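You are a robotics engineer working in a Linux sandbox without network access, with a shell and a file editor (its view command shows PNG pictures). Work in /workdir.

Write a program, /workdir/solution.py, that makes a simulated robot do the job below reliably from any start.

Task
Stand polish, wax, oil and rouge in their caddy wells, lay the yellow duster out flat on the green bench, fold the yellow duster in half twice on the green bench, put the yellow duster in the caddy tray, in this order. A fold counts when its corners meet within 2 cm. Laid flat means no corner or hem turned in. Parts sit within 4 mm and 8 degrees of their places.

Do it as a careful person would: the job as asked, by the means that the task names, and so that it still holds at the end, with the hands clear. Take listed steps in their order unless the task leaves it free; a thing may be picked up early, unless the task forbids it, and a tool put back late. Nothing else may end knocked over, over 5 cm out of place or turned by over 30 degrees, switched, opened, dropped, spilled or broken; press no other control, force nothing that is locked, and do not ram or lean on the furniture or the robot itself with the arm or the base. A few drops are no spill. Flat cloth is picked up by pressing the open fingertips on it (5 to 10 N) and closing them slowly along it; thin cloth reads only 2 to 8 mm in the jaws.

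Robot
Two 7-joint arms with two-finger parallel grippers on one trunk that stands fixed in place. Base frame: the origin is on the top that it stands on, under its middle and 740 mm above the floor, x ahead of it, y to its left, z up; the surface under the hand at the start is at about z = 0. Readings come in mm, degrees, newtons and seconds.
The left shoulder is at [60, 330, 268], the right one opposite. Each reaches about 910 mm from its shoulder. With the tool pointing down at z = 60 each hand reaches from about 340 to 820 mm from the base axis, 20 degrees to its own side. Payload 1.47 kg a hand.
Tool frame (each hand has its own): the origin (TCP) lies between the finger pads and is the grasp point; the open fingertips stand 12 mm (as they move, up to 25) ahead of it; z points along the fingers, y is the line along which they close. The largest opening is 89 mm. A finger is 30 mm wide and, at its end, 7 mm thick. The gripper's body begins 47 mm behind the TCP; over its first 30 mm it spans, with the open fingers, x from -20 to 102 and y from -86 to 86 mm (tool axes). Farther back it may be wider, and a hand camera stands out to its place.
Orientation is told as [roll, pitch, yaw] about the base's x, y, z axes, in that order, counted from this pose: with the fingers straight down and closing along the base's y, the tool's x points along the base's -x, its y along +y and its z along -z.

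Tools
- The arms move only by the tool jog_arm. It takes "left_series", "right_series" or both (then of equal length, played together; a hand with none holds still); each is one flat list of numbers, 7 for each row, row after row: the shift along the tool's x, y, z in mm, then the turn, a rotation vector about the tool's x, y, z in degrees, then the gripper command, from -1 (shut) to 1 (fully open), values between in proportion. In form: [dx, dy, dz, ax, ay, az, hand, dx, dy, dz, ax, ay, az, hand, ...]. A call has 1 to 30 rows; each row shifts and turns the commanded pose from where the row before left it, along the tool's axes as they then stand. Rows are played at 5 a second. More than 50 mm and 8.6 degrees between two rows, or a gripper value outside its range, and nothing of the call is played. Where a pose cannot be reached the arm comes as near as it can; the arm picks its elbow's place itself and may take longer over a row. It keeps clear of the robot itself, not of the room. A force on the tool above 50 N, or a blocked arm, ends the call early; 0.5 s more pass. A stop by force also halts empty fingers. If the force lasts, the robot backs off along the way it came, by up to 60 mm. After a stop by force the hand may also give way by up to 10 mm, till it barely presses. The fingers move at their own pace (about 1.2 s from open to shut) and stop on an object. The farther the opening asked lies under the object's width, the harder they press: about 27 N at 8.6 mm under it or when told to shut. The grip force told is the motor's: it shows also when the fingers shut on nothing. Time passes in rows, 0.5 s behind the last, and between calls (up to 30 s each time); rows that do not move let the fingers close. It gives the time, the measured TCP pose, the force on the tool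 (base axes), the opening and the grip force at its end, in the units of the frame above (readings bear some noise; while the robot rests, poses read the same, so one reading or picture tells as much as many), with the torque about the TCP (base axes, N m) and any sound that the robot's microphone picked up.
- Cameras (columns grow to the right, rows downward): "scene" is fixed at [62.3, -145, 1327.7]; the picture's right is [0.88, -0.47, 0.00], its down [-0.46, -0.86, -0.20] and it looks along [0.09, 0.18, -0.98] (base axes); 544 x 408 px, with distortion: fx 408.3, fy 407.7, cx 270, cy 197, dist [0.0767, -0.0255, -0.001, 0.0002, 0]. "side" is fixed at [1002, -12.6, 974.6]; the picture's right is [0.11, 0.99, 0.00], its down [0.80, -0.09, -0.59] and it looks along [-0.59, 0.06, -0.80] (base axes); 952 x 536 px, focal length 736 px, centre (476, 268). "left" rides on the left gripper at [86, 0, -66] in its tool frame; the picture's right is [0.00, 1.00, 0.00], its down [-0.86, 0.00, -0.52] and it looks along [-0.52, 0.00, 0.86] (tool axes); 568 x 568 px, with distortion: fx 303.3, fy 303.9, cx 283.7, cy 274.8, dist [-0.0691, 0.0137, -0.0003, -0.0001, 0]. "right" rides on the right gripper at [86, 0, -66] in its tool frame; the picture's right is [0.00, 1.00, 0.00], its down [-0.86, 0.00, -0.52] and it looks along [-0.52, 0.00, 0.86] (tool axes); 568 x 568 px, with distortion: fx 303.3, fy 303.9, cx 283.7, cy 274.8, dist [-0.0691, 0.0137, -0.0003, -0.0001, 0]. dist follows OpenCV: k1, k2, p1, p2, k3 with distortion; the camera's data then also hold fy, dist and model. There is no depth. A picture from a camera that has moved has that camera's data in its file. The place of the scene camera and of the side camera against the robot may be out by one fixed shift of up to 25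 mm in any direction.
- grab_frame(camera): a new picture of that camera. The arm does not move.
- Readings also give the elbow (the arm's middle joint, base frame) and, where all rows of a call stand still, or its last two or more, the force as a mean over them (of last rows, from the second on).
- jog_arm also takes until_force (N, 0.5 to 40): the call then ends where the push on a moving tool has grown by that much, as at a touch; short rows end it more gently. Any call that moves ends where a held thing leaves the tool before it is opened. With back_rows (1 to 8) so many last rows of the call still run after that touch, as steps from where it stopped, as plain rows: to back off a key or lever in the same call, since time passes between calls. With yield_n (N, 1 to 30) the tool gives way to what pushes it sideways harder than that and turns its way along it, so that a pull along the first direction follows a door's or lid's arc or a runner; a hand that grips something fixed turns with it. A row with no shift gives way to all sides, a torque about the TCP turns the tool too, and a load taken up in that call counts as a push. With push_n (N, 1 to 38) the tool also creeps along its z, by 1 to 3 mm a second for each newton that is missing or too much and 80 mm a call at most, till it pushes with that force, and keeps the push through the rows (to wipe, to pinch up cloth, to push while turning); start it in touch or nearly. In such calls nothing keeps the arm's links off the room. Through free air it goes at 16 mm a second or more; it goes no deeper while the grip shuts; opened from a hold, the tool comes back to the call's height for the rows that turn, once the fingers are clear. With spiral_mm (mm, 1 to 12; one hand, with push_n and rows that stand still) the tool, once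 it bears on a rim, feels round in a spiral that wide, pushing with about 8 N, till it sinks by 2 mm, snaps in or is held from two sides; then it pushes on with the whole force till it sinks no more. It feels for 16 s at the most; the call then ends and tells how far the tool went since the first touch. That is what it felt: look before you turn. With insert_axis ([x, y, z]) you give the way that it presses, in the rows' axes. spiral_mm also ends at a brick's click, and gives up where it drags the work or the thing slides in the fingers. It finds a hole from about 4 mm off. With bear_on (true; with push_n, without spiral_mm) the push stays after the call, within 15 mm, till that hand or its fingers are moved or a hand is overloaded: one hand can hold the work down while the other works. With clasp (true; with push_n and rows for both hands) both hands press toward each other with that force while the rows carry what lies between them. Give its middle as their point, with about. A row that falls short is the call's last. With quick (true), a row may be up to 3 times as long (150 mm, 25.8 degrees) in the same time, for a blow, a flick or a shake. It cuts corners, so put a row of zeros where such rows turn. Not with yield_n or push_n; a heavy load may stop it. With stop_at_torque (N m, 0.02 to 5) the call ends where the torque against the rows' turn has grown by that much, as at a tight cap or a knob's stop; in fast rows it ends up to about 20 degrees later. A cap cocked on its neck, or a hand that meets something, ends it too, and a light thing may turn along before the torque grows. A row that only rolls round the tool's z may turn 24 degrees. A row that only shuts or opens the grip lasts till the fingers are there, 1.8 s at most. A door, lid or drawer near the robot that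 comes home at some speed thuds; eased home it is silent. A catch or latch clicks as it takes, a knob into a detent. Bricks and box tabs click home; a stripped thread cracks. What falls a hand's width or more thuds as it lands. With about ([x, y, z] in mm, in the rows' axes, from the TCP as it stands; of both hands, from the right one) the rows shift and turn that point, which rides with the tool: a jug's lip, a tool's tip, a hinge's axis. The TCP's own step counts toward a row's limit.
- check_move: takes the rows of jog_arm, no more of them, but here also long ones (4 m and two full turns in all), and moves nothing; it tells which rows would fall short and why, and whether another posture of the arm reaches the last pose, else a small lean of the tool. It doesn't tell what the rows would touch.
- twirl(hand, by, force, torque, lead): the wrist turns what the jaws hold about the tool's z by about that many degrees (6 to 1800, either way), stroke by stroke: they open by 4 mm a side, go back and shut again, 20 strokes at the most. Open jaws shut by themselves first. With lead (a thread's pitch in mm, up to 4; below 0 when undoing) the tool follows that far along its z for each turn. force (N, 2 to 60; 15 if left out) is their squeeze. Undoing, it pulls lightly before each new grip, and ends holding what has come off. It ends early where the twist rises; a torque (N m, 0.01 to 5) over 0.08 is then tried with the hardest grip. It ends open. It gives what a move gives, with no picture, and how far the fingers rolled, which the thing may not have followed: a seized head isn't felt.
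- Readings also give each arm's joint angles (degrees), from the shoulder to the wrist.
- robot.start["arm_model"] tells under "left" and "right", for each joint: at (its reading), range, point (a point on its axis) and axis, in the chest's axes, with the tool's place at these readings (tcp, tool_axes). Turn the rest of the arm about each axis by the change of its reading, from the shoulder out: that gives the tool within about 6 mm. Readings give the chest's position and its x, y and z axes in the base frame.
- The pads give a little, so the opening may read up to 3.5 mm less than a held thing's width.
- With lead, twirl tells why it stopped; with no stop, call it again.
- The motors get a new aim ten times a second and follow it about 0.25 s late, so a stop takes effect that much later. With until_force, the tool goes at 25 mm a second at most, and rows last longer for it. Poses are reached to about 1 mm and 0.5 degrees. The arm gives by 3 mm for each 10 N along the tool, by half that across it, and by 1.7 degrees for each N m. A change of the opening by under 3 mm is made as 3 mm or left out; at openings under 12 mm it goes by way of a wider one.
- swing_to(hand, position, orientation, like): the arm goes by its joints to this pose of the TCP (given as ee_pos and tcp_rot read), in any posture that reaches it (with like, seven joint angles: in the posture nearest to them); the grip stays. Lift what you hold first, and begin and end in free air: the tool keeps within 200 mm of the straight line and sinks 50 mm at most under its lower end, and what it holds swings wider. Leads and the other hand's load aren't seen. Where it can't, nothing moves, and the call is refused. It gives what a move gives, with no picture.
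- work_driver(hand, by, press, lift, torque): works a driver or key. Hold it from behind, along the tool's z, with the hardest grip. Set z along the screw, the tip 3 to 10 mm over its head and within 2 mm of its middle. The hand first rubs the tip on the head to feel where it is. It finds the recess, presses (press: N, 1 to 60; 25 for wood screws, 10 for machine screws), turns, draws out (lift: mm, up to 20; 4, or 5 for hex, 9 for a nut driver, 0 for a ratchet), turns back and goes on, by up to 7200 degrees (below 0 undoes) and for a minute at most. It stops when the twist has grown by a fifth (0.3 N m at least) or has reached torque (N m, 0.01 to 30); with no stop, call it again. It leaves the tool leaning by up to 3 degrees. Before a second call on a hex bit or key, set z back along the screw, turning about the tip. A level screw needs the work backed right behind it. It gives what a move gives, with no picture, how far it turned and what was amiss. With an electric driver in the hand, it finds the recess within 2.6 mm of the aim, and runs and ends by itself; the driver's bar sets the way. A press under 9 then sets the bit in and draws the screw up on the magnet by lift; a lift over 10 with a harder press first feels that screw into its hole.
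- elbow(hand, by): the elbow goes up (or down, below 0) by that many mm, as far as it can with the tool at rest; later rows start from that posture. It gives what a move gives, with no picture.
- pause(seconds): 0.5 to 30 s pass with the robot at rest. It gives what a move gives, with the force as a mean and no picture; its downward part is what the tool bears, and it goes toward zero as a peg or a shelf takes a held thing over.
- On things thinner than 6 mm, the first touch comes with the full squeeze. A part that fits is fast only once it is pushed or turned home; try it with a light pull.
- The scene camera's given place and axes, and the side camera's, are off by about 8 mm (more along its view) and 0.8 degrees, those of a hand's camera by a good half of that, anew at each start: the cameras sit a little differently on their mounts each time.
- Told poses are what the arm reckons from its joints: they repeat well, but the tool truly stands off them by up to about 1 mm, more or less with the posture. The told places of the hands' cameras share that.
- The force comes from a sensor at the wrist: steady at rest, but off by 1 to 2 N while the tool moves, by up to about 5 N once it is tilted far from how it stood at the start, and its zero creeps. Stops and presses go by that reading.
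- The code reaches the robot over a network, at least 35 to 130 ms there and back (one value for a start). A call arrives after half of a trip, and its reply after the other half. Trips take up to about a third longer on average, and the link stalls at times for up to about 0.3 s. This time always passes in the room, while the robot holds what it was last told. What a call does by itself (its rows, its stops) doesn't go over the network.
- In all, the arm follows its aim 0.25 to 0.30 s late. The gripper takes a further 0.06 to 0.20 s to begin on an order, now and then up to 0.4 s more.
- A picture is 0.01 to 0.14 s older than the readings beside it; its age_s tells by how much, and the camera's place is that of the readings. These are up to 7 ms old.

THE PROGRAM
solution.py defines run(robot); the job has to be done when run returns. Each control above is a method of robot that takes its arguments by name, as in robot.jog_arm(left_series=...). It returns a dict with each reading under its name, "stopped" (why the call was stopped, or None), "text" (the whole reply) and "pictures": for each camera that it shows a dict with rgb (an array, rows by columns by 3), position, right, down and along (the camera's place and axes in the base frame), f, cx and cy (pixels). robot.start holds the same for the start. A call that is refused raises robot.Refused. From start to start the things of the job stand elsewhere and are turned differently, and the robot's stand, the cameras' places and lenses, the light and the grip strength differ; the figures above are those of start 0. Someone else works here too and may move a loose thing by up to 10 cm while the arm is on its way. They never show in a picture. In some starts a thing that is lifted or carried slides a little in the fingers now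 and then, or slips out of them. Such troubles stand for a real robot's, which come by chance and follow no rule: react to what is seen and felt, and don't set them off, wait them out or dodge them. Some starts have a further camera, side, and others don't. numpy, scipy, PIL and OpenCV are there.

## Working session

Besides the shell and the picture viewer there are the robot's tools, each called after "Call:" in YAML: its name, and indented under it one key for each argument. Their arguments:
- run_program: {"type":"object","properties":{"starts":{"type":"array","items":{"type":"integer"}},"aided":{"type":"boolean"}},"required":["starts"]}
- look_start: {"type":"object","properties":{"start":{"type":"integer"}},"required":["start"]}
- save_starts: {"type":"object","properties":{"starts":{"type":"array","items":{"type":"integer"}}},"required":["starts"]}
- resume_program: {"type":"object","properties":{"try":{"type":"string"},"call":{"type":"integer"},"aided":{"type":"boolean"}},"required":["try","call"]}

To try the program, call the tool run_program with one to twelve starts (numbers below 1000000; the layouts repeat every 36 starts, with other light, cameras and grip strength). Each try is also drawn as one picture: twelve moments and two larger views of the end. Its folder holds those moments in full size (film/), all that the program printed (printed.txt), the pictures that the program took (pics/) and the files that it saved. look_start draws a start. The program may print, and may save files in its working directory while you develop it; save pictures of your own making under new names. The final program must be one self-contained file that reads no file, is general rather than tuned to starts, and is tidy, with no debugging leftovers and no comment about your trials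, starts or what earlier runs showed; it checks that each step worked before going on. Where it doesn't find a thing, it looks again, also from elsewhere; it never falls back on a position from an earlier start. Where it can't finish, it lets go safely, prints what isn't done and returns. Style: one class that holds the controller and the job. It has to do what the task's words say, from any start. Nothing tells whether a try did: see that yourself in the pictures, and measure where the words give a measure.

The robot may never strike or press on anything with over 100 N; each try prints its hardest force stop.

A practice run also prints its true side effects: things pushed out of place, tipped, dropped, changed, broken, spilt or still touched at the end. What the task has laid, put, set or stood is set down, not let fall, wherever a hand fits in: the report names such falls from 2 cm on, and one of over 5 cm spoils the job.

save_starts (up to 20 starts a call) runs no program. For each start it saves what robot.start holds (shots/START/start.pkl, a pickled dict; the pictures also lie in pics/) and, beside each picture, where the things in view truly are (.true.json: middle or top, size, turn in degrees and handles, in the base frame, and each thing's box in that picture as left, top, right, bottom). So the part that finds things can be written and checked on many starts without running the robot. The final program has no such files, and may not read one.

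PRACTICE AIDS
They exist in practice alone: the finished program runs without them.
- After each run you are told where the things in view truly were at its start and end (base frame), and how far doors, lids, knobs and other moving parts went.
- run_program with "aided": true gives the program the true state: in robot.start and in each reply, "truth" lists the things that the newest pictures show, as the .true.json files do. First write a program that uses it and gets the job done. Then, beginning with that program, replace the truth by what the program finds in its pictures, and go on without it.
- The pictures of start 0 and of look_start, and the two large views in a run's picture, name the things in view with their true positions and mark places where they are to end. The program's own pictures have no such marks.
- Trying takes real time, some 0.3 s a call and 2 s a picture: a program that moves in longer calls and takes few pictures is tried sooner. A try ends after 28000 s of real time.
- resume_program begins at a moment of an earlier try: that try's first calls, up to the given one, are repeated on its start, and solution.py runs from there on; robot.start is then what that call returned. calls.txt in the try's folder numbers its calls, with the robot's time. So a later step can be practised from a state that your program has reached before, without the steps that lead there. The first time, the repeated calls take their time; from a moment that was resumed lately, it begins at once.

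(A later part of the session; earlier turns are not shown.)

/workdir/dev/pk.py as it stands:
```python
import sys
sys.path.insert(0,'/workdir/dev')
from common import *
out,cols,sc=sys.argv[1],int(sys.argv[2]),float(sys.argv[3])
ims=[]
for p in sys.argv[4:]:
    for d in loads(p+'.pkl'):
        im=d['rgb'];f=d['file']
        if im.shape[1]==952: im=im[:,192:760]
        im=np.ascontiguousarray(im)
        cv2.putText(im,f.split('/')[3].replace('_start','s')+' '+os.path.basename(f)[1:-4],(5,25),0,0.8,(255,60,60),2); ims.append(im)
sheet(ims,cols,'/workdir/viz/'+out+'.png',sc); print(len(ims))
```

Call:
run_program:
  starts: [14,10,1,3,4,7,9,11,13,15,16,19]
  aided: true

```text
start 14: the program ran to its end; ended at 753 s after 327 calls; force stops 0; side effects: none; picture: runs/025_start14/film.png
truly, at the start (base frame, mm): small oil bottle middle [512.0, 120.0, 53.0], turned 90.0 degrees; brass polish bottle middle [358.0, 101.0, 57.0], turned -39.0 degrees; wax tin middle [450.0, 146.0, 34.0], turned -169.0 degrees; red rouge bar middle [497.0, 13.0, 12.0], turned 159.0 degrees; yellow duster middle [313.0, -73.0, 21.0], its own corners [[345.0, -22.0, 1.0], [430.0, -95.0, 1.0], [306.0, -44.0, 44.0], [211.0, 33.0, 6.0]], 23% lying open; green bench top [200.0, 145.0, 0.0], turned -90.0 degrees; caddy tray top [429.0, 301.0, 14.0], turned 90.0 degrees; oak polishing caddy middle [400.0, 301.0, 25.0], turned 90.0 degrees; polishing board middle [400.0, 245.0, 5.0], turned 90.0 degrees
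truly, at the end (base frame, mm): small oil bottle middle [292.0, 329.0, 58.0], turned -160.0 degrees; brass polish bottle middle [291.0, 214.0, 62.0], turned 87.0 degrees; wax tin middle [379.0, 250.0, 38.0], turned 2.0 degrees; red rouge bar middle [291.0, 384.0, 49.0], turned -90.0 degrees; yellow duster middle [500.0, -150.0, 13.0], its own corners [[494.0, -229.0, 18.0], [426.0, -246.0, 8.0], [397.0, -31.0, 1.0], [439.0, -43.0, 12.0]], 33% lying open; green bench top [200.0, 145.0, 0.0], turned -90.0 degrees; caddy tray top [429.0, 300.0, 14.0], turned 90.0 degrees; polishing board middle [400.0, 245.0, 5.0], turned 90.0 degrees; oak polishing caddy middle [400.0, 300.0, 25.0], turned 90.0 degrees

start 10: the program ran to its end; ended at 769 s after 342 calls; force stops 0; side effects: none; picture: runs/025_start10/film.png
truly, at the start (base frame, mm): small oil bottle middle [512.0, 170.0, 53.0], turned 90.0 degrees; brass polish bottle middle [333.0, 182.0, 57.0], turned -152.0 degrees; wax tin middle [446.0, 186.0, 34.0], turned 157.0 degrees; red rouge bar middle [549.0, 156.0, 44.0], turned 97.0 degrees; yellow duster middle [425.0, -92.0, 20.0], its own corners [[469.0, -33.0, 1.0], [538.0, -111.0, 1.0], [407.0, -52.0, 45.0], [355.0, -10.0, 1.0]], 21% lying open; green bench top [200.0, 195.0, 0.0], turned -90.0 degrees; caddy tray top [429.0, 351.0, 14.0], turned 90.0 degrees; oak polishing caddy middle [400.0, 351.0, 25.0], turned 90.0 degrees; polishing board middle [400.0, 295.0, 5.0], turned 90.0 degrees
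truly, at the end (base frame, mm): small oil bottle middle [292.0, 379.0, 58.0], turned -170.0 degrees; brass polish bottle middle [293.0, 264.0, 62.0], turned -59.0 degrees; wax tin middle [292.0, 328.0, 39.0], turned -67.0 degrees; red rouge bar middle [293.0, 434.0, 49.0], turned -90.0 degrees; yellow duster middle [504.0, -39.0, 6.0], its own corners [[625.0, -49.0, -13.0], [568.0, 57.0, 1.0], [566.0, 67.0, 1.0], [624.0, -50.0, -10.0]], 31% lying open; green bench top [200.0, 195.0, 0.0], turned -90.0 degrees; caddy tray top [430.0, 350.0, 14.0], turned 90.0 degrees; polishing board middle [400.0, 295.0, 5.0], turned 90.0 degrees; oak polishing caddy middle [401.0, 350.0, 25.0], turned 90.0 degrees

start 1: the program ran to its end; ended at 738 s after 301 calls; force stops 0; side effects: none; picture: runs/025_start1/film.png
truly, at the start (base frame, mm): small oil bottle middle [512.0, 170.0, 53.0], turned 90.0 degrees; brass polish bottle middle [189.0, 266.0, 19.0], turned -92.0 degrees; wax tin middle [370.0, 122.0, 34.0], turned -56.0 degrees; red rouge bar middle [347.0, 201.0, 44.0], turned 137.0 degrees; yellow duster middle [358.0, -112.0, 20.0], its own corners [[397.0, -68.0, 1.0], [484.0, -137.0, 1.0], [281.0, -73.0, 38.0], [268.0, -52.0, 1.0]], 22% lying open; green bench top [200.0, 195.0, 0.0], turned -90.0 degrees; caddy tray top [429.0, 351.0, 14.0], turned 90.0 degrees; polishing board middle [400.0, 295.0, 5.0], turned 90.0 degrees; oak polishing caddy middle [400.0, 351.0, 25.0], turned 90.0 degrees
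truly, at the end (base frame, mm): small oil bottle middle [291.0, 381.0, 58.0], turned -154.0 degrees; brass polish bottle middle [291.0, 266.0, 62.0], turned 147.0 degrees; wax tin middle [291.0, 329.0, 39.0], turned 76.0 degrees; red rouge bar middle [291.0, 435.0, 49.0], turned -90.0 degrees; yellow duster middle [493.0, -40.0, 6.0], its own corners [[545.0, -252.0, 2.0], [422.0, 32.0, 1.0], [490.0, -38.0, 16.0], [347.0, -73.0, 1.0]], 46% lying open; green bench top [200.0, 195.0, 0.0], turned -90.0 degrees; caddy tray top [429.0, 351.0, 14.0], turned 90.0 degrees; polishing board middle [400.0, 295.0, 5.0], turned 90.0 degrees; oak polishing caddy middle [400.0, 351.0, 25.0], turned 90.0 degrees

start 3: the program ran to its end; ended at 741 s after 315 calls; force stops 0; side effects: none; picture: runs/025_start3/film.png
truly, at the start (base frame, mm): small oil bottle middle [512.0, 170.0, 53.0], turned 90.0 degrees; brass polish bottle middle [352.0, 49.0, 19.0], turned 4.0 degrees; wax tin middle [424.0, 106.0, 31.0], turned 97.0 degrees; red rouge bar middle [411.0, 173.0, 44.0], turned 69.0 degrees; yellow duster middle [410.0, -100.0, 23.0], its own corners [[452.0, -49.0, 1.0], [522.0, -132.0, 1.0], [368.0, -64.0, 40.0], [334.0, 2.0, 9.0]], 21% lying open; green bench top [200.0, 195.0, 0.0], turned -90.0 degrees; caddy tray top [429.0, 351.0, 14.0], turned 90.0 degrees; oak polishing caddy middle [400.0, 351.0, 25.0], turned 90.0 degrees; polishing board middle [400.0, 295.0, 5.0], turned 90.0 degrees
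truly, at the end (base frame, mm): small oil bottle middle [292.0, 381.0, 58.0], turned -164.0 degrees; brass polish bottle middle [292.0, 265.0, 62.0], turned -180.0 degrees; wax tin middle [292.0, 329.0, 39.0], turned -126.0 degrees; red rouge bar middle [292.0, 435.0, 49.0], turned 90.0 degrees; yellow duster middle [544.0, -90.0, -26.0], its own corners [[599.0, -255.0, -125.0], [413.0, -241.0, 22.0], [464.0, 67.0, 1.0], [592.0, 64.0, -127.0]], 55% lying open; green bench top [200.0, 195.0, 0.0], turned -90.0 degrees; caddy tray top [429.0, 351.0, 14.0], turned 90.0 degrees; polishing board middle [400.0, 295.0, 5.0], turned 90.0 degrees; oak polishing caddy middle [400.0, 351.0, 25.0], turned 90.0 degrees

start 4: the program ran to its end; ended at 699 s after 286 calls; force stops 0; side effects: none; picture: runs/025_start4/film.png
truly, at the start (base frame, mm): small oil bottle middle [512.0, 120.0, 53.0], turned 90.0 degrees; brass polish bottle middle [266.0, 94.0, 57.0], turned 83.0 degrees; wax tin middle [366.0, 134.0, 34.0], turned -148.0 degrees; red rouge bar middle [479.0, 12.0, 18.0], turned -76.0 degrees; yellow duster middle [411.0, -175.0, 19.0], its own corners [[450.0, -113.0, 1.0], [518.0, -209.0, 3.0], [378.0, -132.0, 42.0], [318.0, -91.0, 1.0]], 22% lying open; green bench top [200.0, 145.0, 0.0], turned -90.0 degrees; caddy tray top [429.0, 301.0, 14.0], turned 90.0 degrees; polishing board middle [400.0, 245.0, 5.0], turned 90.0 degrees; oak polishing caddy middle [400.0, 301.0, 25.0], turned 90.0 degrees
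truly, at the end (base frame, mm): small oil bottle middle [291.0, 331.0, 58.0], turned -151.0 degrees; brass polish bottle middle [292.0, 215.0, 62.0], turned -107.0 degrees; wax tin middle [292.0, 279.0, 39.0], turned 11.0 degrees; red rouge bar middle [290.0, 385.0, 49.0], turned 90.0 degrees; yellow duster middle [500.0, -88.0, 7.0], its own corners [[616.0, -83.0, 13.0], [611.0, -86.0, 20.0], [565.0, 8.0, 5.0], [569.0, 1.0, 1.0]], 29% lying open; green bench top [200.0, 145.0, 0.0], turned -90.0 degrees; caddy tray top [429.0, 301.0, 14.0], turned 90.0 degrees; polishing board middle [400.0, 245.0, 5.0], turned 90.0 degrees; oak polishing caddy middle [400.0, 301.0, 25.0], turned 90.0 degrees

start 7: the program ran to its end; ended at 838 s after 354 calls; force stops 0; side effects: none; picture: runs/025_start7/film.png
truly, at the start (base frame, mm): small oil bottle middle [512.0, 170.0, 53.0], turned 90.0 degrees; brass polish bottle middle [188.0, 167.0, 19.0], turned 90.0 degrees; wax tin middle [393.0, 150.0, 34.0], turned -91.0 degrees; red rouge bar middle [557.0, 70.0, 12.0], turned 16.0 degrees; yellow duster middle [321.0, -2.0, 22.0], its own corners [[361.0, 69.0, 1.0], [436.0, -28.0, 1.0], [321.0, 25.0, 50.0], [280.0, 83.0, 1.0]], 22% lying open; green bench top [200.0, 195.0, 0.0], turned -90.0 degrees; caddy tray top [429.0, 351.0, 14.0], turned 90.0 degrees; oak polishing caddy middle [400.0, 351.0, 25.0], turned 90.0 degrees; polishing board middle [400.0, 295.0, 5.0], turned 90.0 degrees
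truly, at the end (base frame, mm): small oil bottle middle [292.0, 376.0, 58.0], turned 116.0 degrees; brass polish bottle middle [292.0, 262.0, 62.0], turned -124.0 degrees; wax tin middle [292.0, 324.0, 39.0], turned 134.0 degrees; red rouge bar middle [292.0, 431.0, 49.0], turned 90.0 degrees; yellow duster middle [501.0, -80.0, 6.0], its own corners [[497.0, -249.0, 1.0], [490.0, 83.0, 1.0], [469.0, 89.0, 1.0], [478.0, -246.0, 1.0]], 36% lying open; green bench top [200.0, 195.0, 0.0], turned -90.0 degrees; caddy tray top [431.0, 347.0, 14.0], turned 90.0 degrees; polishing board middle [400.0, 295.0, 5.0], turned 90.0 degrees; oak polishing caddy middle [402.0, 347.0, 25.0], turned 90.0 degrees

start 9: the program ran to its end; ended at 681 s after 270 calls; force stops 0; side effects: none; picture: runs/025_start9/film.png
truly, at the start (base frame, mm): small oil bottle middle [512.0, 170.0, 53.0], turned 90.0 degrees; brass polish bottle middle [312.0, 166.0, 57.0], turned 8.0 degrees; wax tin middle [378.0, 155.0, 34.0], turned -71.0 degrees; red rouge bar middle [471.0, 59.0, 18.0], turned -5.0 degrees; yellow duster middle [329.0, -42.0, 20.0], its own corners [[359.0, 6.0, 1.0], [437.0, -60.0, 3.0], [260.0, -39.0, 41.0], [250.0, 32.0, 1.0]], 20% lying open; green bench top [200.0, 195.0, 0.0], turned -90.0 degrees; caddy tray top [429.0, 351.0, 14.0], turned 90.0 degrees; oak polishing caddy middle [400.0, 351.0, 25.0], turned 90.0 degrees; polishing board middle [400.0, 295.0, 5.0], turned 90.0 degrees
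truly, at the end (base frame, mm): small oil bottle middle [292.0, 380.0, 58.0], turned 171.0 degrees; brass polish bottle middle [291.0, 266.0, 62.0], turned 134.0 degrees; wax tin middle [292.0, 329.0, 39.0], turned 76.0 degrees; red rouge bar middle [291.0, 435.0, 49.0], turned 90.0 degrees; yellow duster middle [514.0, -98.0, 12.0], its own corners [[532.0, 93.0, 10.0], [535.0, 62.0, 3.0], [500.0, -199.0, 2.0], [468.0, -202.0, 1.0]], 29% lying open; green bench top [200.0, 195.0, 0.0], turned -90.0 degrees; caddy tray top [429.0, 351.0, 14.0], turned 90.0 degrees; polishing board middle [400.0, 295.0, 5.0], turned 90.0 degrees; oak polishing caddy middle [400.0, 351.0, 25.0], turned 90.0 degrees

start 11: the program ran to its end; ended at 837 s after 357 calls; force stops 0; side effects: none; picture: runs/025_start11/film.png
truly, at the start (base frame, mm): small oil bottle middle [512.0, 170.0, 53.0], turned 90.0 degrees; brass polish bottle middle [450.0, 175.0, 57.0], turned 58.0 degrees; wax tin middle [289.0, 186.0, 34.0], turned 74.0 degrees; red rouge bar middle [337.0, 64.0, 12.0], turned -177.0 degrees; yellow duster middle [321.0, -68.0, 22.0], its own corners [[356.0, -28.0, 1.0], [443.0, -89.0, 2.0], [274.0, -27.0, 47.0], [204.0, -7.0, 1.0]], 23% lying open; green bench top [200.0, 195.0, 0.0], turned -90.0 degrees; caddy tray top [429.0, 351.0, 14.0], turned 90.0 degrees; oak polishing caddy middle [400.0, 351.0, 25.0], turned 90.0 degrees; polishing board middle [400.0, 295.0, 5.0], turned 90.0 degrees
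truly, at the end (base frame, mm): small oil bottle middle [279.0, 366.0, 58.0], turned 173.0 degrees; brass polish bottle middle [284.0, 253.0, 62.0], turned -165.0 degrees; wax tin middle [281.0, 315.0, 39.0], turned -121.0 degrees; red rouge bar middle [277.0, 421.0, 49.0], turned -88.0 degrees; yellow duster middle [417.0, 327.0, 21.0], its own corners [[496.0, 253.0, 22.0], [501.0, 263.0, 22.0], [470.0, 243.0, 15.0], [500.0, 282.0, 23.0]], 25% lying open; green bench top [200.0, 195.0, 0.0], turned -90.0 degrees; caddy tray top [418.0, 343.0, 14.0], turned 92.0 degrees; oak polishing caddy middle [389.0, 341.0, 25.0], turned 92.0 degrees; polishing board middle [400.0, 295.0, 5.0], turned 90.0 degrees

start 13: the program ran to its end; ended at 700 s after 296 calls; force stops 0; side effects: none; picture: runs/025_start13/film.png
truly, at the start (base frame, mm): small oil bottle middle [512.0, 170.0, 53.0], turned 90.0 degrees; brass polish bottle middle [366.0, 156.0, 57.0], turned -159.0 degrees; wax tin middle [533.0, 103.0, 30.0], turned -108.0 degrees; red rouge bar middle [438.0, 134.0, 44.0], turned -45.0 degrees; yellow duster middle [378.0, -71.0, 21.0], its own corners [[414.0, -21.0, 2.0], [493.0, -63.0, 1.0], [342.0, -51.0, 44.0], [289.0, -4.0, 1.0]], 22% lying open; green bench top [200.0, 195.0, 0.0], turned -90.0 degrees; caddy tray top [429.0, 351.0, 14.0], turned 90.0 degrees; oak polishing caddy middle [400.0, 351.0, 25.0], turned 90.0 degrees; polishing board middle [400.0, 295.0, 5.0], turned 90.0 degrees
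truly, at the end (base frame, mm): small oil bottle middle [291.0, 381.0, 58.0], turned -166.0 degrees; brass polish bottle middle [290.0, 266.0, 62.0], turned -9.0 degrees; wax tin middle [292.0, 328.0, 39.0], turned 55.0 degrees; red rouge bar middle [292.0, 436.0, 49.0], turned 90.0 degrees; yellow duster middle [457.0, -69.0, 6.0], its own corners [[337.0, 95.0, 7.0], [505.0, 82.0, 3.0], [512.0, -245.0, 6.0], [337.0, -214.0, 13.0]], 64% lying open; green bench top [200.0, 195.0, 0.0], turned -90.0 degrees; caddy tray top [429.0, 351.0, 14.0], turned 90.0 degrees; polishing board middle [400.0, 295.0, 5.0], turned 90.0 degrees; oak polishing caddy middle [400.0, 351.0, 25.0], turned 90.0 degrees

start 15: the program ran to its end; ended at 695 s after 278 calls; force stops 0; side effects: none; picture: runs/025_start15/film.png
truly, at the start (base frame, mm): small oil bottle middle [512.0, 170.0, 53.0], turned 90.0 degrees; brass polish bottle middle [285.0, 143.0, 57.0], turned 84.0 degrees; wax tin middle [384.0, 145.0, 34.0], turned 14.0 degrees; red rouge bar middle [447.0, 135.0, 44.0], turned 71.0 degrees; yellow duster middle [334.0, -107.0, 22.0], its own corners [[373.0, -59.0, 1.0], [444.0, -151.0, 4.0], [326.0, -74.0, 48.0], [310.0, -32.0, 1.0]], 21% lying open; green bench top [200.0, 195.0, 0.0], turned -90.0 degrees; caddy tray top [429.0, 351.0, 14.0], turned 90.0 degrees; polishing board middle [400.0, 295.0, 5.0], turned 90.0 degrees; oak polishing caddy middle [400.0, 351.0, 25.0], turned 90.0 degrees
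truly, at the end (base frame, mm): small oil bottle middle [286.0, 374.0, 58.0], turned -176.0 degrees; brass polish bottle middle [291.0, 259.0, 62.0], turned -126.0 degrees; wax tin middle [289.0, 322.0, 39.0], turned 87.0 degrees; red rouge bar middle [284.0, 428.0, 49.0], turned 92.0 degrees; yellow duster middle [546.0, -86.0, -30.0], its own corners [[612.0, -238.0, -150.0], [617.0, 81.0, -129.0], [404.0, 72.0, 11.0], [437.0, -243.0, 1.0]], 61% lying open; green bench top [200.0, 195.0, 0.0], turned -90.0 degrees; caddy tray top [426.0, 349.0, 14.0], turned 92.0 degrees; polishing board middle [400.0, 295.0, 5.0], turned 90.0 degrees; oak polishing caddy middle [397.0, 348.0, 25.0], turned 92.0 degrees

start 16: the program ran to its end; ended at 750 s after 314 calls; force stops 1, the hardest at 50 N; side effects: none; picture: runs/025_start16/film.png
truly, at the start (base frame, mm): small oil bottle middle [512.0, 170.0, 53.0], turned 90.0 degrees; brass polish bottle middle [262.0, 147.0, 57.0], turned 60.0 degrees; wax tin middle [377.0, 197.0, 34.0], turned -95.0 degrees; red rouge bar middle [487.0, 70.0, 12.0], turned -166.0 degrees; yellow duster middle [396.0, -53.0, 20.0], its own corners [[435.0, -5.0, 1.0], [504.0, -101.0, 1.0], [390.0, -11.0, 38.0], [333.0, 52.0, 1.0]], 23% lying open; green bench top [200.0, 195.0, 0.0], turned -90.0 degrees; caddy tray top [429.0, 351.0, 14.0], turned 90.0 degrees; oak polishing caddy middle [400.0, 351.0, 25.0], turned 90.0 degrees; polishing board middle [400.0, 295.0, 5.0], turned 90.0 degrees
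truly, at the end (base frame, mm): small oil bottle middle [282.0, 372.0, 58.0], turned -119.0 degrees; brass polish bottle middle [281.0, 257.0, 62.0], turned 178.0 degrees; wax tin middle [280.0, 320.0, 39.0], turned 90.0 degrees; red rouge bar middle [282.0, 426.0, 49.0], turned -90.0 degrees; yellow duster middle [481.0, -68.0, 11.0], its own corners [[333.0, -157.0, 1.0], [553.0, -242.0, 34.0], [541.0, 80.0, 26.0], [525.0, 68.0, 14.0]], 44% lying open; green bench top [200.0, 195.0, 0.0], turned -90.0 degrees; caddy tray top [419.0, 342.0, 14.0], turned 90.0 degrees; polishing board middle [400.0, 295.0, 5.0], turned 90.0 degrees; oak polishing caddy middle [390.0, 342.0, 25.0], turned 90.0 degrees

start 19: the program ran to its end; ended at 1029 s after 427 calls; force stops 0; side effects: polish oil on the floor; picture: runs/025_start19/film.png
truly, at the start (base frame, mm): small oil bottle middle [512.0, 170.0, 53.0], turned 90.0 degrees; brass polish bottle middle [336.0, 57.0, 19.0], turned 178.0 degrees; wax tin middle [358.0, 195.0, 34.0], turned -66.0 degrees; red rouge bar middle [518.0, 129.0, 44.0], turned 90.0 degrees; yellow duster middle [366.0, -34.0, 18.0], its own corners [[427.0, 28.0, 1.0], [492.0, -71.0, 4.0], [306.0, 7.0, 36.0], [278.0, 57.0, 1.0]], 22% lying open; green bench top [200.0, 195.0, 0.0], turned -90.0 degrees; caddy tray top [429.0, 351.0, 14.0], turned 90.0 degrees; oak polishing caddy middle [400.0, 351.0, 25.0], turned 90.0 degrees; polishing board middle [400.0, 295.0, 5.0], turned 90.0 degrees
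truly, at the end (base frame, mm): small oil bottle middle [1295.0, -137.0, -730.0], turned 141.0 degrees; brass polish bottle middle [297.0, 282.0, 62.0], turned -80.0 degrees; wax tin middle [295.0, 345.0, 39.0], turned 103.0 degrees; red rouge bar middle [288.0, 451.0, 49.0], turned -87.0 degrees; yellow duster middle [488.0, -11.0, 5.0], its own corners [[544.0, 100.0, 1.0], [578.0, 32.0, 7.0], [584.0, 29.0, 11.0], [552.0, 91.0, 1.0]], 29% lying open; green bench top [200.0, 195.0, 0.0], turned -90.0 degrees; caddy tray top [431.0, 375.0, 14.0], turned 93.0 degrees; polishing board middle [400.0, 295.0, 5.0], turned 90.0 degrees; oak polishing caddy middle [402.0, 373.0, 25.0], turned 93.0 degrees
```

```bash
cd /workdir; MAX=1100 python3 dev/seq.py 025
```

```text
== 1 bench@142/582r 
  Vf[50,10,16]s[66,7,4] |144:l22 D p6 |157:l38 n95w52 p8/5 s255 |170:l57 f89w52 p8/4 s296 |183:l56 n111w52 p2/6 s300 |197:l72 NEARn83w52 p7/2 s256O |213:l71 |221:h100[1,1,2,1] FLAT p2/2 |234:F1(3,5) H(the right hand fell short) 
  Vf[46,24,16]s[66,7,4] |239:l52 NEARn90w44 p6/7 s249 |252:l46 NEARn88w52 p8/8 H(l) |266:l16 D p6 |278:l28 n50w44 p7/2 s301 |291:l47 f91w44 p7/6 s299
== 10 bench@142/536r 
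  Vf[50,10,16]s[60,10,2] |144:l21 D p3 |157:l35 n72w44 p5/4 s216 |172:l44 n88w52 p12/8 H(stopped in row 1 (right hand): the held thin) |187:l44 n83w44 p4/8 H(stopped in row 1 (right hand): the held thin) |201:l43 f86w52 p6/12 s259 |213:l38 n73w52 p8/3 s276 |226:l28 f86w44 p6/8 s262 |239:l51 NEARn87w44 p6/7 s239 |253:l70 NEARn90w52 p12/2 s251O |269:l62 |277:h97[1,5,2,1] |285:h96 LEFTn-4w44 p2/2 s245O |299:l72 |307:h99[6,1,1,13] FLAT p2/2 |321:F1(3,3) p3/4 |340:F2(131) H(the duster's corners do not meet) 
  Vf[50,19,4]s[66,7,4]
== 11 bench@125/585r 
  Vf[50,19,4]s[60,10,2] |127:l23 D p3 |139:l43 n103w52 p3/6 s223 |151:l50 n95w52 p8/12 s232 |164:l58 NEARn84w44 p2/2 s233 |179:l72 NEARn84w44 p7/2 H(stopped in row 1 (left hand): the held thing) |194:l75 |204:h82 NEARn88w44 p7/2 s255O |219:l67 |228:h95 LEFTn0w44 p2/7 H(stopped in row 1 (right hand): the held thin) |242:l86 LEFTn-10w44 p9/2 H(stopped in row 1 (left hand): the held thing) |256:l84 LEFTn11w44 p2/10 s209O |270:l49 |278:h80 |286:h80 LEFTn4w44 p2/2 s244O |300:l72 |308:h100[2,14,1,1] FLAT p3/3 |321:F1(1,10) p6/4 |339:F2(13) p4 |357:ST(49) STOWED 
  Vf[46,24,16]s[66,7,2]
== 13 bench@106/427r 
  Vf[50,19,16]s[60,10,2] |108:l22 D p5 |120:l26 n95w52 p13/4 s161 |133:l45 n46w44 p3/2 s304 |145:l83 NEARn88w52 p2/2 s239O |161:l72 |170:h100[1,1,1,4] FLAT p3/2 |184:F1(3,4) p4/8 |203:F2(75) H(the duster's corners do not meet) 
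  Vf[50,10,16]s[66,7,2] |208:l30 f91w44 p2/8 H(stopped in row 1 (right hand): the held thin) |221:l29 f124w52 p7/1 s200 H(stopped in row 5 (right hand): the held thin) |236:l18 D p12 |250:l32 n93w52 p7/3 s224 |263:l31 f92w44 p12/2 s330 |276:l60 |285:h66 n63w52 p4/3 s302
== 14 bench@162/633r 
  Vf[50,19,16]s[66,7,4] |165:l23 D p2 |178:l25 n82w44 p3/2 s348 |192:l37 f95w52 p4/3 s318 |205:l50 f126w44 p8/2 s240 |218:l44 f88w44 p14/3 s206 |231:l59 NEARn96w44 p4/7 s265O |247:l54 |256:h99[2,-9,-16,11] |266:h98[2,1,1,11] FLAT p3/3 |280:F1(2,6) p8/9 |299:F2(133) H(the duster's corners do not meet) 
  Vf[50,19,4]s[66,7,2] |304:l33 f91w52 p4/12 s174 |317:l35 n125w52 p3/7 s221
== 15 bench@91/420r 
  Vf[46,24,16]s[66,7,4] |93:l21 D p7 |105:l28 n80w52 p8/3 s337 |118:l44 n58w44 p4/5 s186 |131:l51 LEFTn18w52 p5/2 s240 |144:l61 n89w44 p2/2 s298 |157:l65 NEARn76w44 p8/6 s201 |170:l63 n76w44 p7/2 s199 |185:l70 n90w44 p4/5 s273 |200:l70 NEARn88w52 p2/2 s251O |215:l63 |223:h100[1,18,1,1] |231:h98[1,18,1,1] LEFTn1w44 p8/2 s246O |245:l72 |253:h100[1,1,1,12] LEFTn0w52 p7/2 H(stopped in row 1 (left hand): the held thing) |266:l89 LEFTn7w52 p3/2 s242O
== 16 bench@109/492r 
  Vf[50,10,16]s[60,10,2] |112:l23 D p2 |126:l42 n97w44 p7/9 s334 |141:l45 f129w44 p2/3 s255 |153:l80 NEARn82w52 p2/3 s229O |169:l65 |178:h92 LEFTn-3w52 p2/7 H(stopped in row 1 (right hand): the held thin) |192:l86 LEFTn-9w44 p4/8 H(stopped in row 1 (right hand): the held thin) |206:l84 |215:h90 LEFTn-5w52 p12/2 s231O |229:l78 |237:h100[4,2,8,5] FLAT p2/2 |250:F1(5,6) p0/0 H(l) 
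  Vf[50,19,16]s[66,7,2] H(stopped in row 3 (right hand): the force on ) |262:l50 NEARn80w44 p7/6 s244 |276:l36 f88w52 p8/5 s300 |289:l39 f91w52 p4/6 s291 |302:l51 f91w52 p8/3 s307
== 19 bench@236/929r 
  Vf[50,19,16]s[66,7,2] |238:l23 n-6w44 p7/12 s354 |251:l38 f59w44 p12/7 s253 |264:l28 f69w44 p10/4 s330 |277:l40 f125w44 p7/8 s253 |290:l68 NEARn96w52 p3/3 s243O |306:l68 |316:h99[1,13,1,1] LEFTn-1w44 p7/8 H(stopped in row 1 (right hand): the held thin) |328:l97[17,11,1,1] LEFTn0w52 p8/8 H(stopped in row 1 (right hand): the held thin) |340:l93 |349:h99[14,13,1,1] |358:h99[13,13,1,1] LEFTn3w44 p7/8 H(stopped in row 1 (right hand): the held thin) |372:l95 LEFTn3w52 p3/3 s246O |386:l71 |394:h100[1,1,1,19] FLAT p7/3 |407:F1(5,6) p7/8 |425:F2(82) H(the duster's corners do not meet) 
  Vf[50,10,16]s[66,7,4]
== 3 bench@144/582r 
  Vf[50,19,4]s[60,10,2] |146:l21 D p8 |158:l24 n111w52 p8/8 s265 |172:l31 f106w44 p8/6 s282 |186:l68 NEARn86w44 p5/2 s217O |202:l72 |211:h98[1,1,1,12] FLAT p2/2 |224:F1(4,7) p6/8 |243:F2(14) p4 |261:ST(30) STOWED 
  Vf[50,19,4]s[66,7,4] |263:l27 |265:l27 D p6 |279:l35 n75w44 p7/5 s177 |291:l55 NEARn66w44 p0/4 H(l) |303:l57 NEARn66w44 p6/11 s208O
== 4 bench@107/441r 
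  Vf[50,19,4]s[60,10,2] |109:l22 D p3 |121:l41 n117w44 p8/7 H(stopped in row 1 (left hand): the held thing) |133:l43 n69w44 p8/7 s261 |146:l45 n33w52 p3/3 s211 |159:l47 n67w44 p5/2 s205 |171:l33 n112w52 p12/8 s243 |184:l31 n111w44 p9/4 s211 |197:l51 n85w52 p3/8 s214 |210:l55 n87w52 p2/3 s201 |222:l62 NEARn94w52 p4/8 s215O |236:l49 |244:h90 |252:h99[5,1,3,1] FLAT p2/4 |265:F1(6,7) p3/4 |284:F2(105) H(the duster's corners do not meet) 
  Vf[50,19,16]s[66,7,4]
== 7 bench@201/794r 
  Vf[50,10,16]s[66,7,2] |204:l22 D p6 |218:l33 n44w52 p9/3 s182 |231:l58 n104w44 p7/2 s227 |246:l62 NEARn96w52 p8/6 s214O |262:l53 |270:h81 LEFTn-3w52 p7/6 s239O |284:l51 |292:h90 |300:h90 LEFTn0w44 p5/6 s247O |314:l71 |322:h100[2,1,6,1] FLAT p4/3 |335:F1(2,5) H(the right hand fell short) 
  Vf[46,24,16]s[66,7,4] H(the left hand fell short) |343:l52 NEARn90w44 p7/6 s250
== 9 bench@108/440r 
  Vf[46,24,16]s[66,7,4] |111:l20 D p4 |124:l33 n74w44 p7/7 s265 |139:l39 f57w44 p8/0 H(r) |152:l40 n85w52 p13/8 s164 |164:l45 n67w52 p7/3 s214 |177:l38 n141w52 p2/9 s273 H(stopped in row 9 (left hand): the held thing) |193:l16 D p7 |205:l21 n94w44 p3/8 s183 |217:l34 n73w52 p7/2 H(stopped in row 16 (left hand): the held thin) |232:l25 n112w44 p6/6 s282 |245:l43 n71w44 p8/5 s183 |259:l38 f55w52 p4/7 s310
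```

```bash
cd /workdir; for f in runs/025_start*/log.txt; do awk '/VARIANT/{v=$0} /TRUE fold1/{on=1; print v} on&&/pinched|lifted|hanging|TRUE fold|TRUE stow|HITCH/{print} /CYCLE|STOWED/{on=0}' $f | sed -E 's/^\[([0-9]+) [^]]*\]/\1/' | cut -c1-170 | sed "s/^/$(basename $(dirname $f) | cut -d_ -f2 | tr -d 'start') /" ; done | grep -v " lifted \["
```

```text
1 142 VARIANT {'f2': [50, 10, 16], 'st': [66, 7, 4]}
1 234 TRUE fold1 [[570, 87, 1], [571, 85, 3], [566, -250, 13], [566, -245, 10]] 13.0 52.0 max 337.2
1 235 CYCLE HITCH the right hand fell short
10 142 VARIANT {'f2': [50, 10, 16], 'st': [60, 10, 2]}
10 321 TRUE fold1 [[568, 85, 1], [568, 82, 3], [567, -252, 2], [568, -249, 1]] 8.0 50.0 max 337.0
10 326 pinched [['left', [555.0, -84.0, 26.9], [0.5, -0.2, 10.4], 2.9], ['right', [420.2, -78.2, 29.7], [0.2, 0.2, 10.4], 3.5]]
10 328 snap lifted2 [[570, 63, 1], [569, 61, 3], [572, -228, 3], [571, -228, 1]] 48.0 0.4
10 330 hanging [2.9, 3.5]
10 340 TRUE fold2 [[625, -49, -13], [568, 57, 1], [566, 67, 1], [624, -50, -10]] 36.0 31.0 max 131.0
10 340 CYCLE HITCH the duster's corners do not meet
11 125 VARIANT {'f2': [50, 19, 4], 'st': [60, 10, 2]}
11 321 TRUE fold1 [[567, -248, 1], [566, 86, 1], [567, 87, 2], [567, -238, 3]] 16.0 51.0 max 335.0
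11 326 pinched [['left', [567.7, -81.9, 24.7], [-1.4, 1.1, 20.9], 6.0], ['right', [420.9, -76.0, 29.2], [2.0, -1.2, 14.8], 4.4]]
11 328 snap lifted2 [[565, -227, 1], [571, 63, 1], [572, 64, 2], [565, -217, 3]] 45.0 0.4
11 330 hanging [5.6, 3.6]
11 339 TRUE fold2 [[567, 60, 3], [563, 58, 2], [559, 61, 1], [554, 62, 4]] 18.0 27.0 max 13.2
11 345 pinched [['left', [451.1, -24.0, 25.9], [-3.0, -0.8, 10.2], 4.0]]
11 347 snap lifted3 [[554, 70, 3], [550, 69, 2], [546, 72, 1], [542, 71, 4]] 65.0 0.2
11 348 hanging 3.6
11 357 TRUE stowed [[496, 253, 22], [501, 263, 22], [470, 243, 15], [500, 282, 23]] 49.0 25.0 max 49.8
13 106 VARIANT {'f2': [50, 19, 16], 'st': [60, 10, 2]}
13 184 TRUE fold1 [[567, -252, 2], [568, 83, 3], [570, 86, 1], [567, -249, 1]] 8.0 50.0 max 338.0
13 189 pinched [['left', [552.2, -96.4, 27.4], [1.7, 1.0, 18.8], 4.0], ['right', [420.5, -63.6, 29.7], [-1.5, 0.8, 14.3], 7.6]]
13 191 snap lifted2 [[576, -223, 3], [580, 52, 3], [579, 61, 1], [575, -222, 1]] 40.0 0.4
13 193 hanging [3.6, 3.2]
13 203 TRUE fold2 [[537, 107, 2], [556, 56, 2], [577, 43, 1], [538, 101, 1]] 25.0 30.0 max 75.5
13 203 CYCLE HITCH the duster's corners do not meet
14 162 VARIANT {'f2': [50, 19, 16], 'st': [66, 7, 4]}
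14 280 TRUE fold1 [[569, -300, 1], [569, -298, 3], [571, 37, 5], [569, 32, 1]] 9.0 52.0 max 337.0
14 285 pinched [['left', [560.8, -133.1, 27.0], [1.2, 1.9, 18.6], 8.4], ['right', [424.7, -127.7, 29.1], [-3.2, -0.8, 20.2], 8.7]]
14 287 snap lifted2 [[570, -281, 1], [570, -278, 3], [573, 18, 5], [571, 13, 1]] 44.0 0.5
14 289 hanging [2.3, 3.5]
14 299 TRUE fold2 [[626, -80, -8], [569, 9, 3], [569, 7, 1], [624, -112, -4]] 29.0 33.0 max 133.1
14 299 CYCLE HITCH the duster's corners do not meet
16 109 VARIANT {'f2': [50, 10, 16], 'st': [60, 10, 2]}
16 250 TRUE fold1 [[568, -249, 6], [568, -247, 1], [566, 88, 1], [566, 85, 7]] 9.0 51.0 max 337.0
16 255 pinched [['left', [548.8, -93.6, 26.4], [1.8, 3.9, 9.8], 0.0], ['right', [416.7, -63.9, 28.5], [-2.3, -0.2, 8.9], 0.0]]
16 255 CYCLE HITCH the left hand has no proper hold of the duster
19 236 VARIANT {'f2': [50, 19, 16], 'st': [66, 7, 2]}
19 407 TRUE fold1 [[567, -251, 5], [568, 81, 3], [572, 85, 1], [566, -247, 1]] 13.0 51.0 max 336.1
19 412 pinched [['left', [554.0, -96.5, 27.0], [5.1, -0.1, 19.2], 7.0], ['right', [421.3, -67.9, 29.0], [-3.8, -6.6, 19.1], 8.3]]
19 414 snap lifted2 [[580, -224, 4], [560, 70, 3], [563, 74, 1], [577, -221, 1]] 43.0 0.4
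19 416 hanging [6.4, 4.5]
19 425 TRUE fold2 [[544, 100, 1], [578, 32, 7], [584, 29, 11], [552, 91, 1]] 30.0 29.0 max 82.1
19 425 CYCLE HITCH the duster's corners do not meet
3 144 VARIANT {'f2': [50, 19, 4], 'st': [60, 10, 2]}
3 224 TRUE fold1 [[568, -248, 1], [569, -241, 3], [569, 88, 4], [567, 85, 1]] 24.0 50.0 max 336.0
3 230 pinched [['left', [569.7, -84.5, 27.4], [-0.9, 1.9, 19.4], 5.9], ['right', [426.5, -76.0, 29.7], [-0.1, 0.4, 19.0], 8.1]]
3 232 snap lifted2 [[569, -228, 1], [570, -223, 3], [575, 63, 5], [573, 62, 1]] 44.0 0.4
3 234 hanging [5.3, 2.0]
3 243 TRUE fold2 [[569, 63, 1], [567, 62, 4], [561, 53, 1], [569, 49, 5]] 22.0 27.0 max 14.6
3 249 pinched [['left', [453.8, -24.7, 27.5], [-2.4, -0.3, 10.5], 3.6]]
3 251 snap lifted3 [[573, 57, 1], [565, 57, 4], [564, 48, 1], [572, 43, 5]] 69.0 0.2
3 252 hanging 3.1
3 261 TRUE stowed [[501, 248, 16], [509, 267, 15], [491, 255, 15], [486, 248, 21]] 51.0 27.0 max 30.4
4 107 VARIANT {'f2': [50, 19, 4], 'st': [60, 10, 2]}
4 265 TRUE fold1 [[569, 33, 1], [565, -300, 9], [560, -305, 8], [570, 27, 3]] 10.0 51.0 max 338.2
4 270 pinched [['left', [566.9, -140.0, 27.4], [-1.1, 0.4, 21.6], 3.0], ['right', [421.5, -131.1, 28.8], [2.3, 1.0, 6.7], 3.7]]
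4 272 snap lifted2 [[571, 13, 1], [565, -284, 9], [563, -286, 9], [572, 7, 3]] 45.0 0.4
4 274 hanging [3.0, 3.7]
4 284 TRUE fold2 [[616, -83, 13], [611, -86, 20], [565, 8, 5], [569, 1, 1]] 39.0 29.0 max 105.7
4 284 CYCLE HITCH the duster's corners do not meet
7 201 VARIANT {'f2': [50, 10, 16], 'st': [66, 7, 2]}
7 335 TRUE fold1 [[568, -247, 5], [564, 87, 2], [561, 92, 1], [568, -245, 3]] 15.0 52.0 max 339.1
7 336 CYCLE HITCH the right hand fell short
```

```bash
cd /workdir; ls runs/025_start13 | grep -i "fold\|lift\|hung" ; python3 dev/pk.py a 6 0.5 '025_start13/p*fold1' '025_start13/p*lifted2' '025_start13/p*obl_fold2' '025_start13/p*left_fold2'  '025_start10/p*fold1' '025_start10/p*lifted2' '025_start10/p*obl_fold2' '025_start10/p*left_fold2' '025_start4/p*fold1' '025_start4/p*lifted2' '025_start4/p*obl_fold2' '025_start4/p*left_fold2' '025_start14/p*fold1' '025_start14/p*lifted2' '025_start14/p*obl_fold2' '025_start14/p*left_fold2' '025_start1[034]/p*side_hung' '025_start4/p*side_hung'; grep -h "folded" runs/025_start*/log.txt | cut -c1-220
```

```text
p180_side_hung.pkl
p184_left_fold1.pkl
p191_left_lifted2.pkl
p195_side_hung.pkl
p200_left_obl_fold2.pkl
p203_left_fold2.pkl
24
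[234 546s 1409r] folded [[400.9, -244.2], [569.0, -249.8], [568.8, 85.5], [402.0, 89.0]] excess [1.9, 3.2, 3.2, 5.4] blunt 3.2 wavy 5.7
[321 722s 2037r] folded [[399.8, -247.5], [566.0, -250.0], [569.9, 85.0], [400.7, 87.7]] excess [1.3, 4.3, 5.0, 5.2] blunt 4.0 wavy 5.7
[340 765s 2209r] folded [[401.9, -92.0], [566.4, -139.3], [561.4, 66.5], [404.6, 65.4]] excess [-8.1, -7.5, 6.2, 40.9] blunt 2.5 wavy 46.9
[321 764s 2093r] folded [[400.0, -247.6], [567.9, -245.1], [563.8, 89.5], [398.0, 85.6]] excess [0.8, 2.9, 3.2, 4.6] blunt 4.7 wavy 4.8
[339 804s 2261r] folded [[402.7, -103.9], [569.0, -103.5], [565.4, 64.9], [395.1, 61.9]] excess [1.0, 1.3, 3.5, 5.3] blunt 6.6 wavy 5.4
[357 836s 2356r] folded [[339.4, 240.4], [496.4, 245.4], [496.3, 406.7], [324.5, 399.1]] excess [-7.9, -5.6, -3.6, 7.0] blunt 9.8 wavy 12.3
[184 429s 1082r] folded [[397.9, -248.4], [564.9, -251.0], [567.8, 84.9], [401.3, 85.2]] excess [1.4, 2.1, 3.6, 5.9] blunt 3.7 wavy 5.8
[203 474s 1362r] folded [[394.3, -87.9], [521.4, -106.7], [522.9, 101.0], [390.5, 72.8]] excess [-36.6, -29.6, -4.2, 42.8] blunt 3.7 wavy 54.0
[280 632s 1599r] folded [[402.9, -298.0], [569.8, -298.0], [570.6, 38.2], [402.9, 36.3]] excess [1.9, 2.8, 4.3, 6.2] blunt 3.4 wavy 6.1
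[299 684s 1851r] folded [[405.8, -144.7], [570.9, -192.5], [558.8, 7.8], [404.2, 12.4]] excess [-10.3, -8.0, 6.9, 35.7] blunt 7.1 wavy 52.7
[250 577s 1512r] folded [[400.3, -250.0], [567.3, -251.0], [564.7, 86.8], [399.0, 86.0]] excess [0.7, 2.0, 6.0, 7.8] blunt 3.1 wavy 5.6
[407 982s 2240r] folded [[399.1, -248.0], [566.5, -252.2], [569.3, 84.7], [403.0, 86.6]] excess [1.3, 2.5, 4.6, 6.9] blunt 4.2 wavy 3.5
[425 1025s 2423r] folded [[398.5, -89.7], [523.9, -123.0], [533.7, 98.5], [402.6, 75.6]] excess [-35.2, -31.9, 0.4, 56.8] blunt 4.1 wavy 57.1
[224 526s 1339r] folded [[402.0, -247.4], [569.1, -250.2], [567.9, 87.9], [404.6, 88.2]] excess [-1.7, 2.1, 5.6, 8.1] blunt 8.0 wavy 6.8
[243 569s 1512r] folded [[403.9, -104.2], [575.4, -105.7], [571.4, 59.6], [401.3, 59.3]] excess [-1.4, 0.3, 5.1, 6.5] blunt 11.6 wavy 8.6
[261 601s 1628r] folded [[329.3, 270.7], [503.1, 244.2], [519.1, 419.2], [367.2, 438.6]] excess [-11.9, 7.1, 10.7, 10.9] blunt 11.2 wavy 11.6
[265 653s 1947r] folded [[399.5, -303.0], [564.3, -305.6], [567.7, 33.1], [400.9, 35.4]] excess [-0.1, 1.8, 8.4, 8.8] blunt 8.3 wavy 5.3
[284 695s 2118r] folded [[399.5, -151.0], [560.0, -178.4], [550.2, 9.0], [403.3, 10.6]] excess [-18.0, -3.4, -2.1, 22.7] blunt 4.9 wavy 60.7
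[335 783s 1962r] folded [[400.5, -246.5], [567.6, -245.0], [562.5, 93.6], [399.1, 89.2]] excess [-1.5, 2.2, 5.7, 8.6] blunt 6.3 wavy 5.9
```

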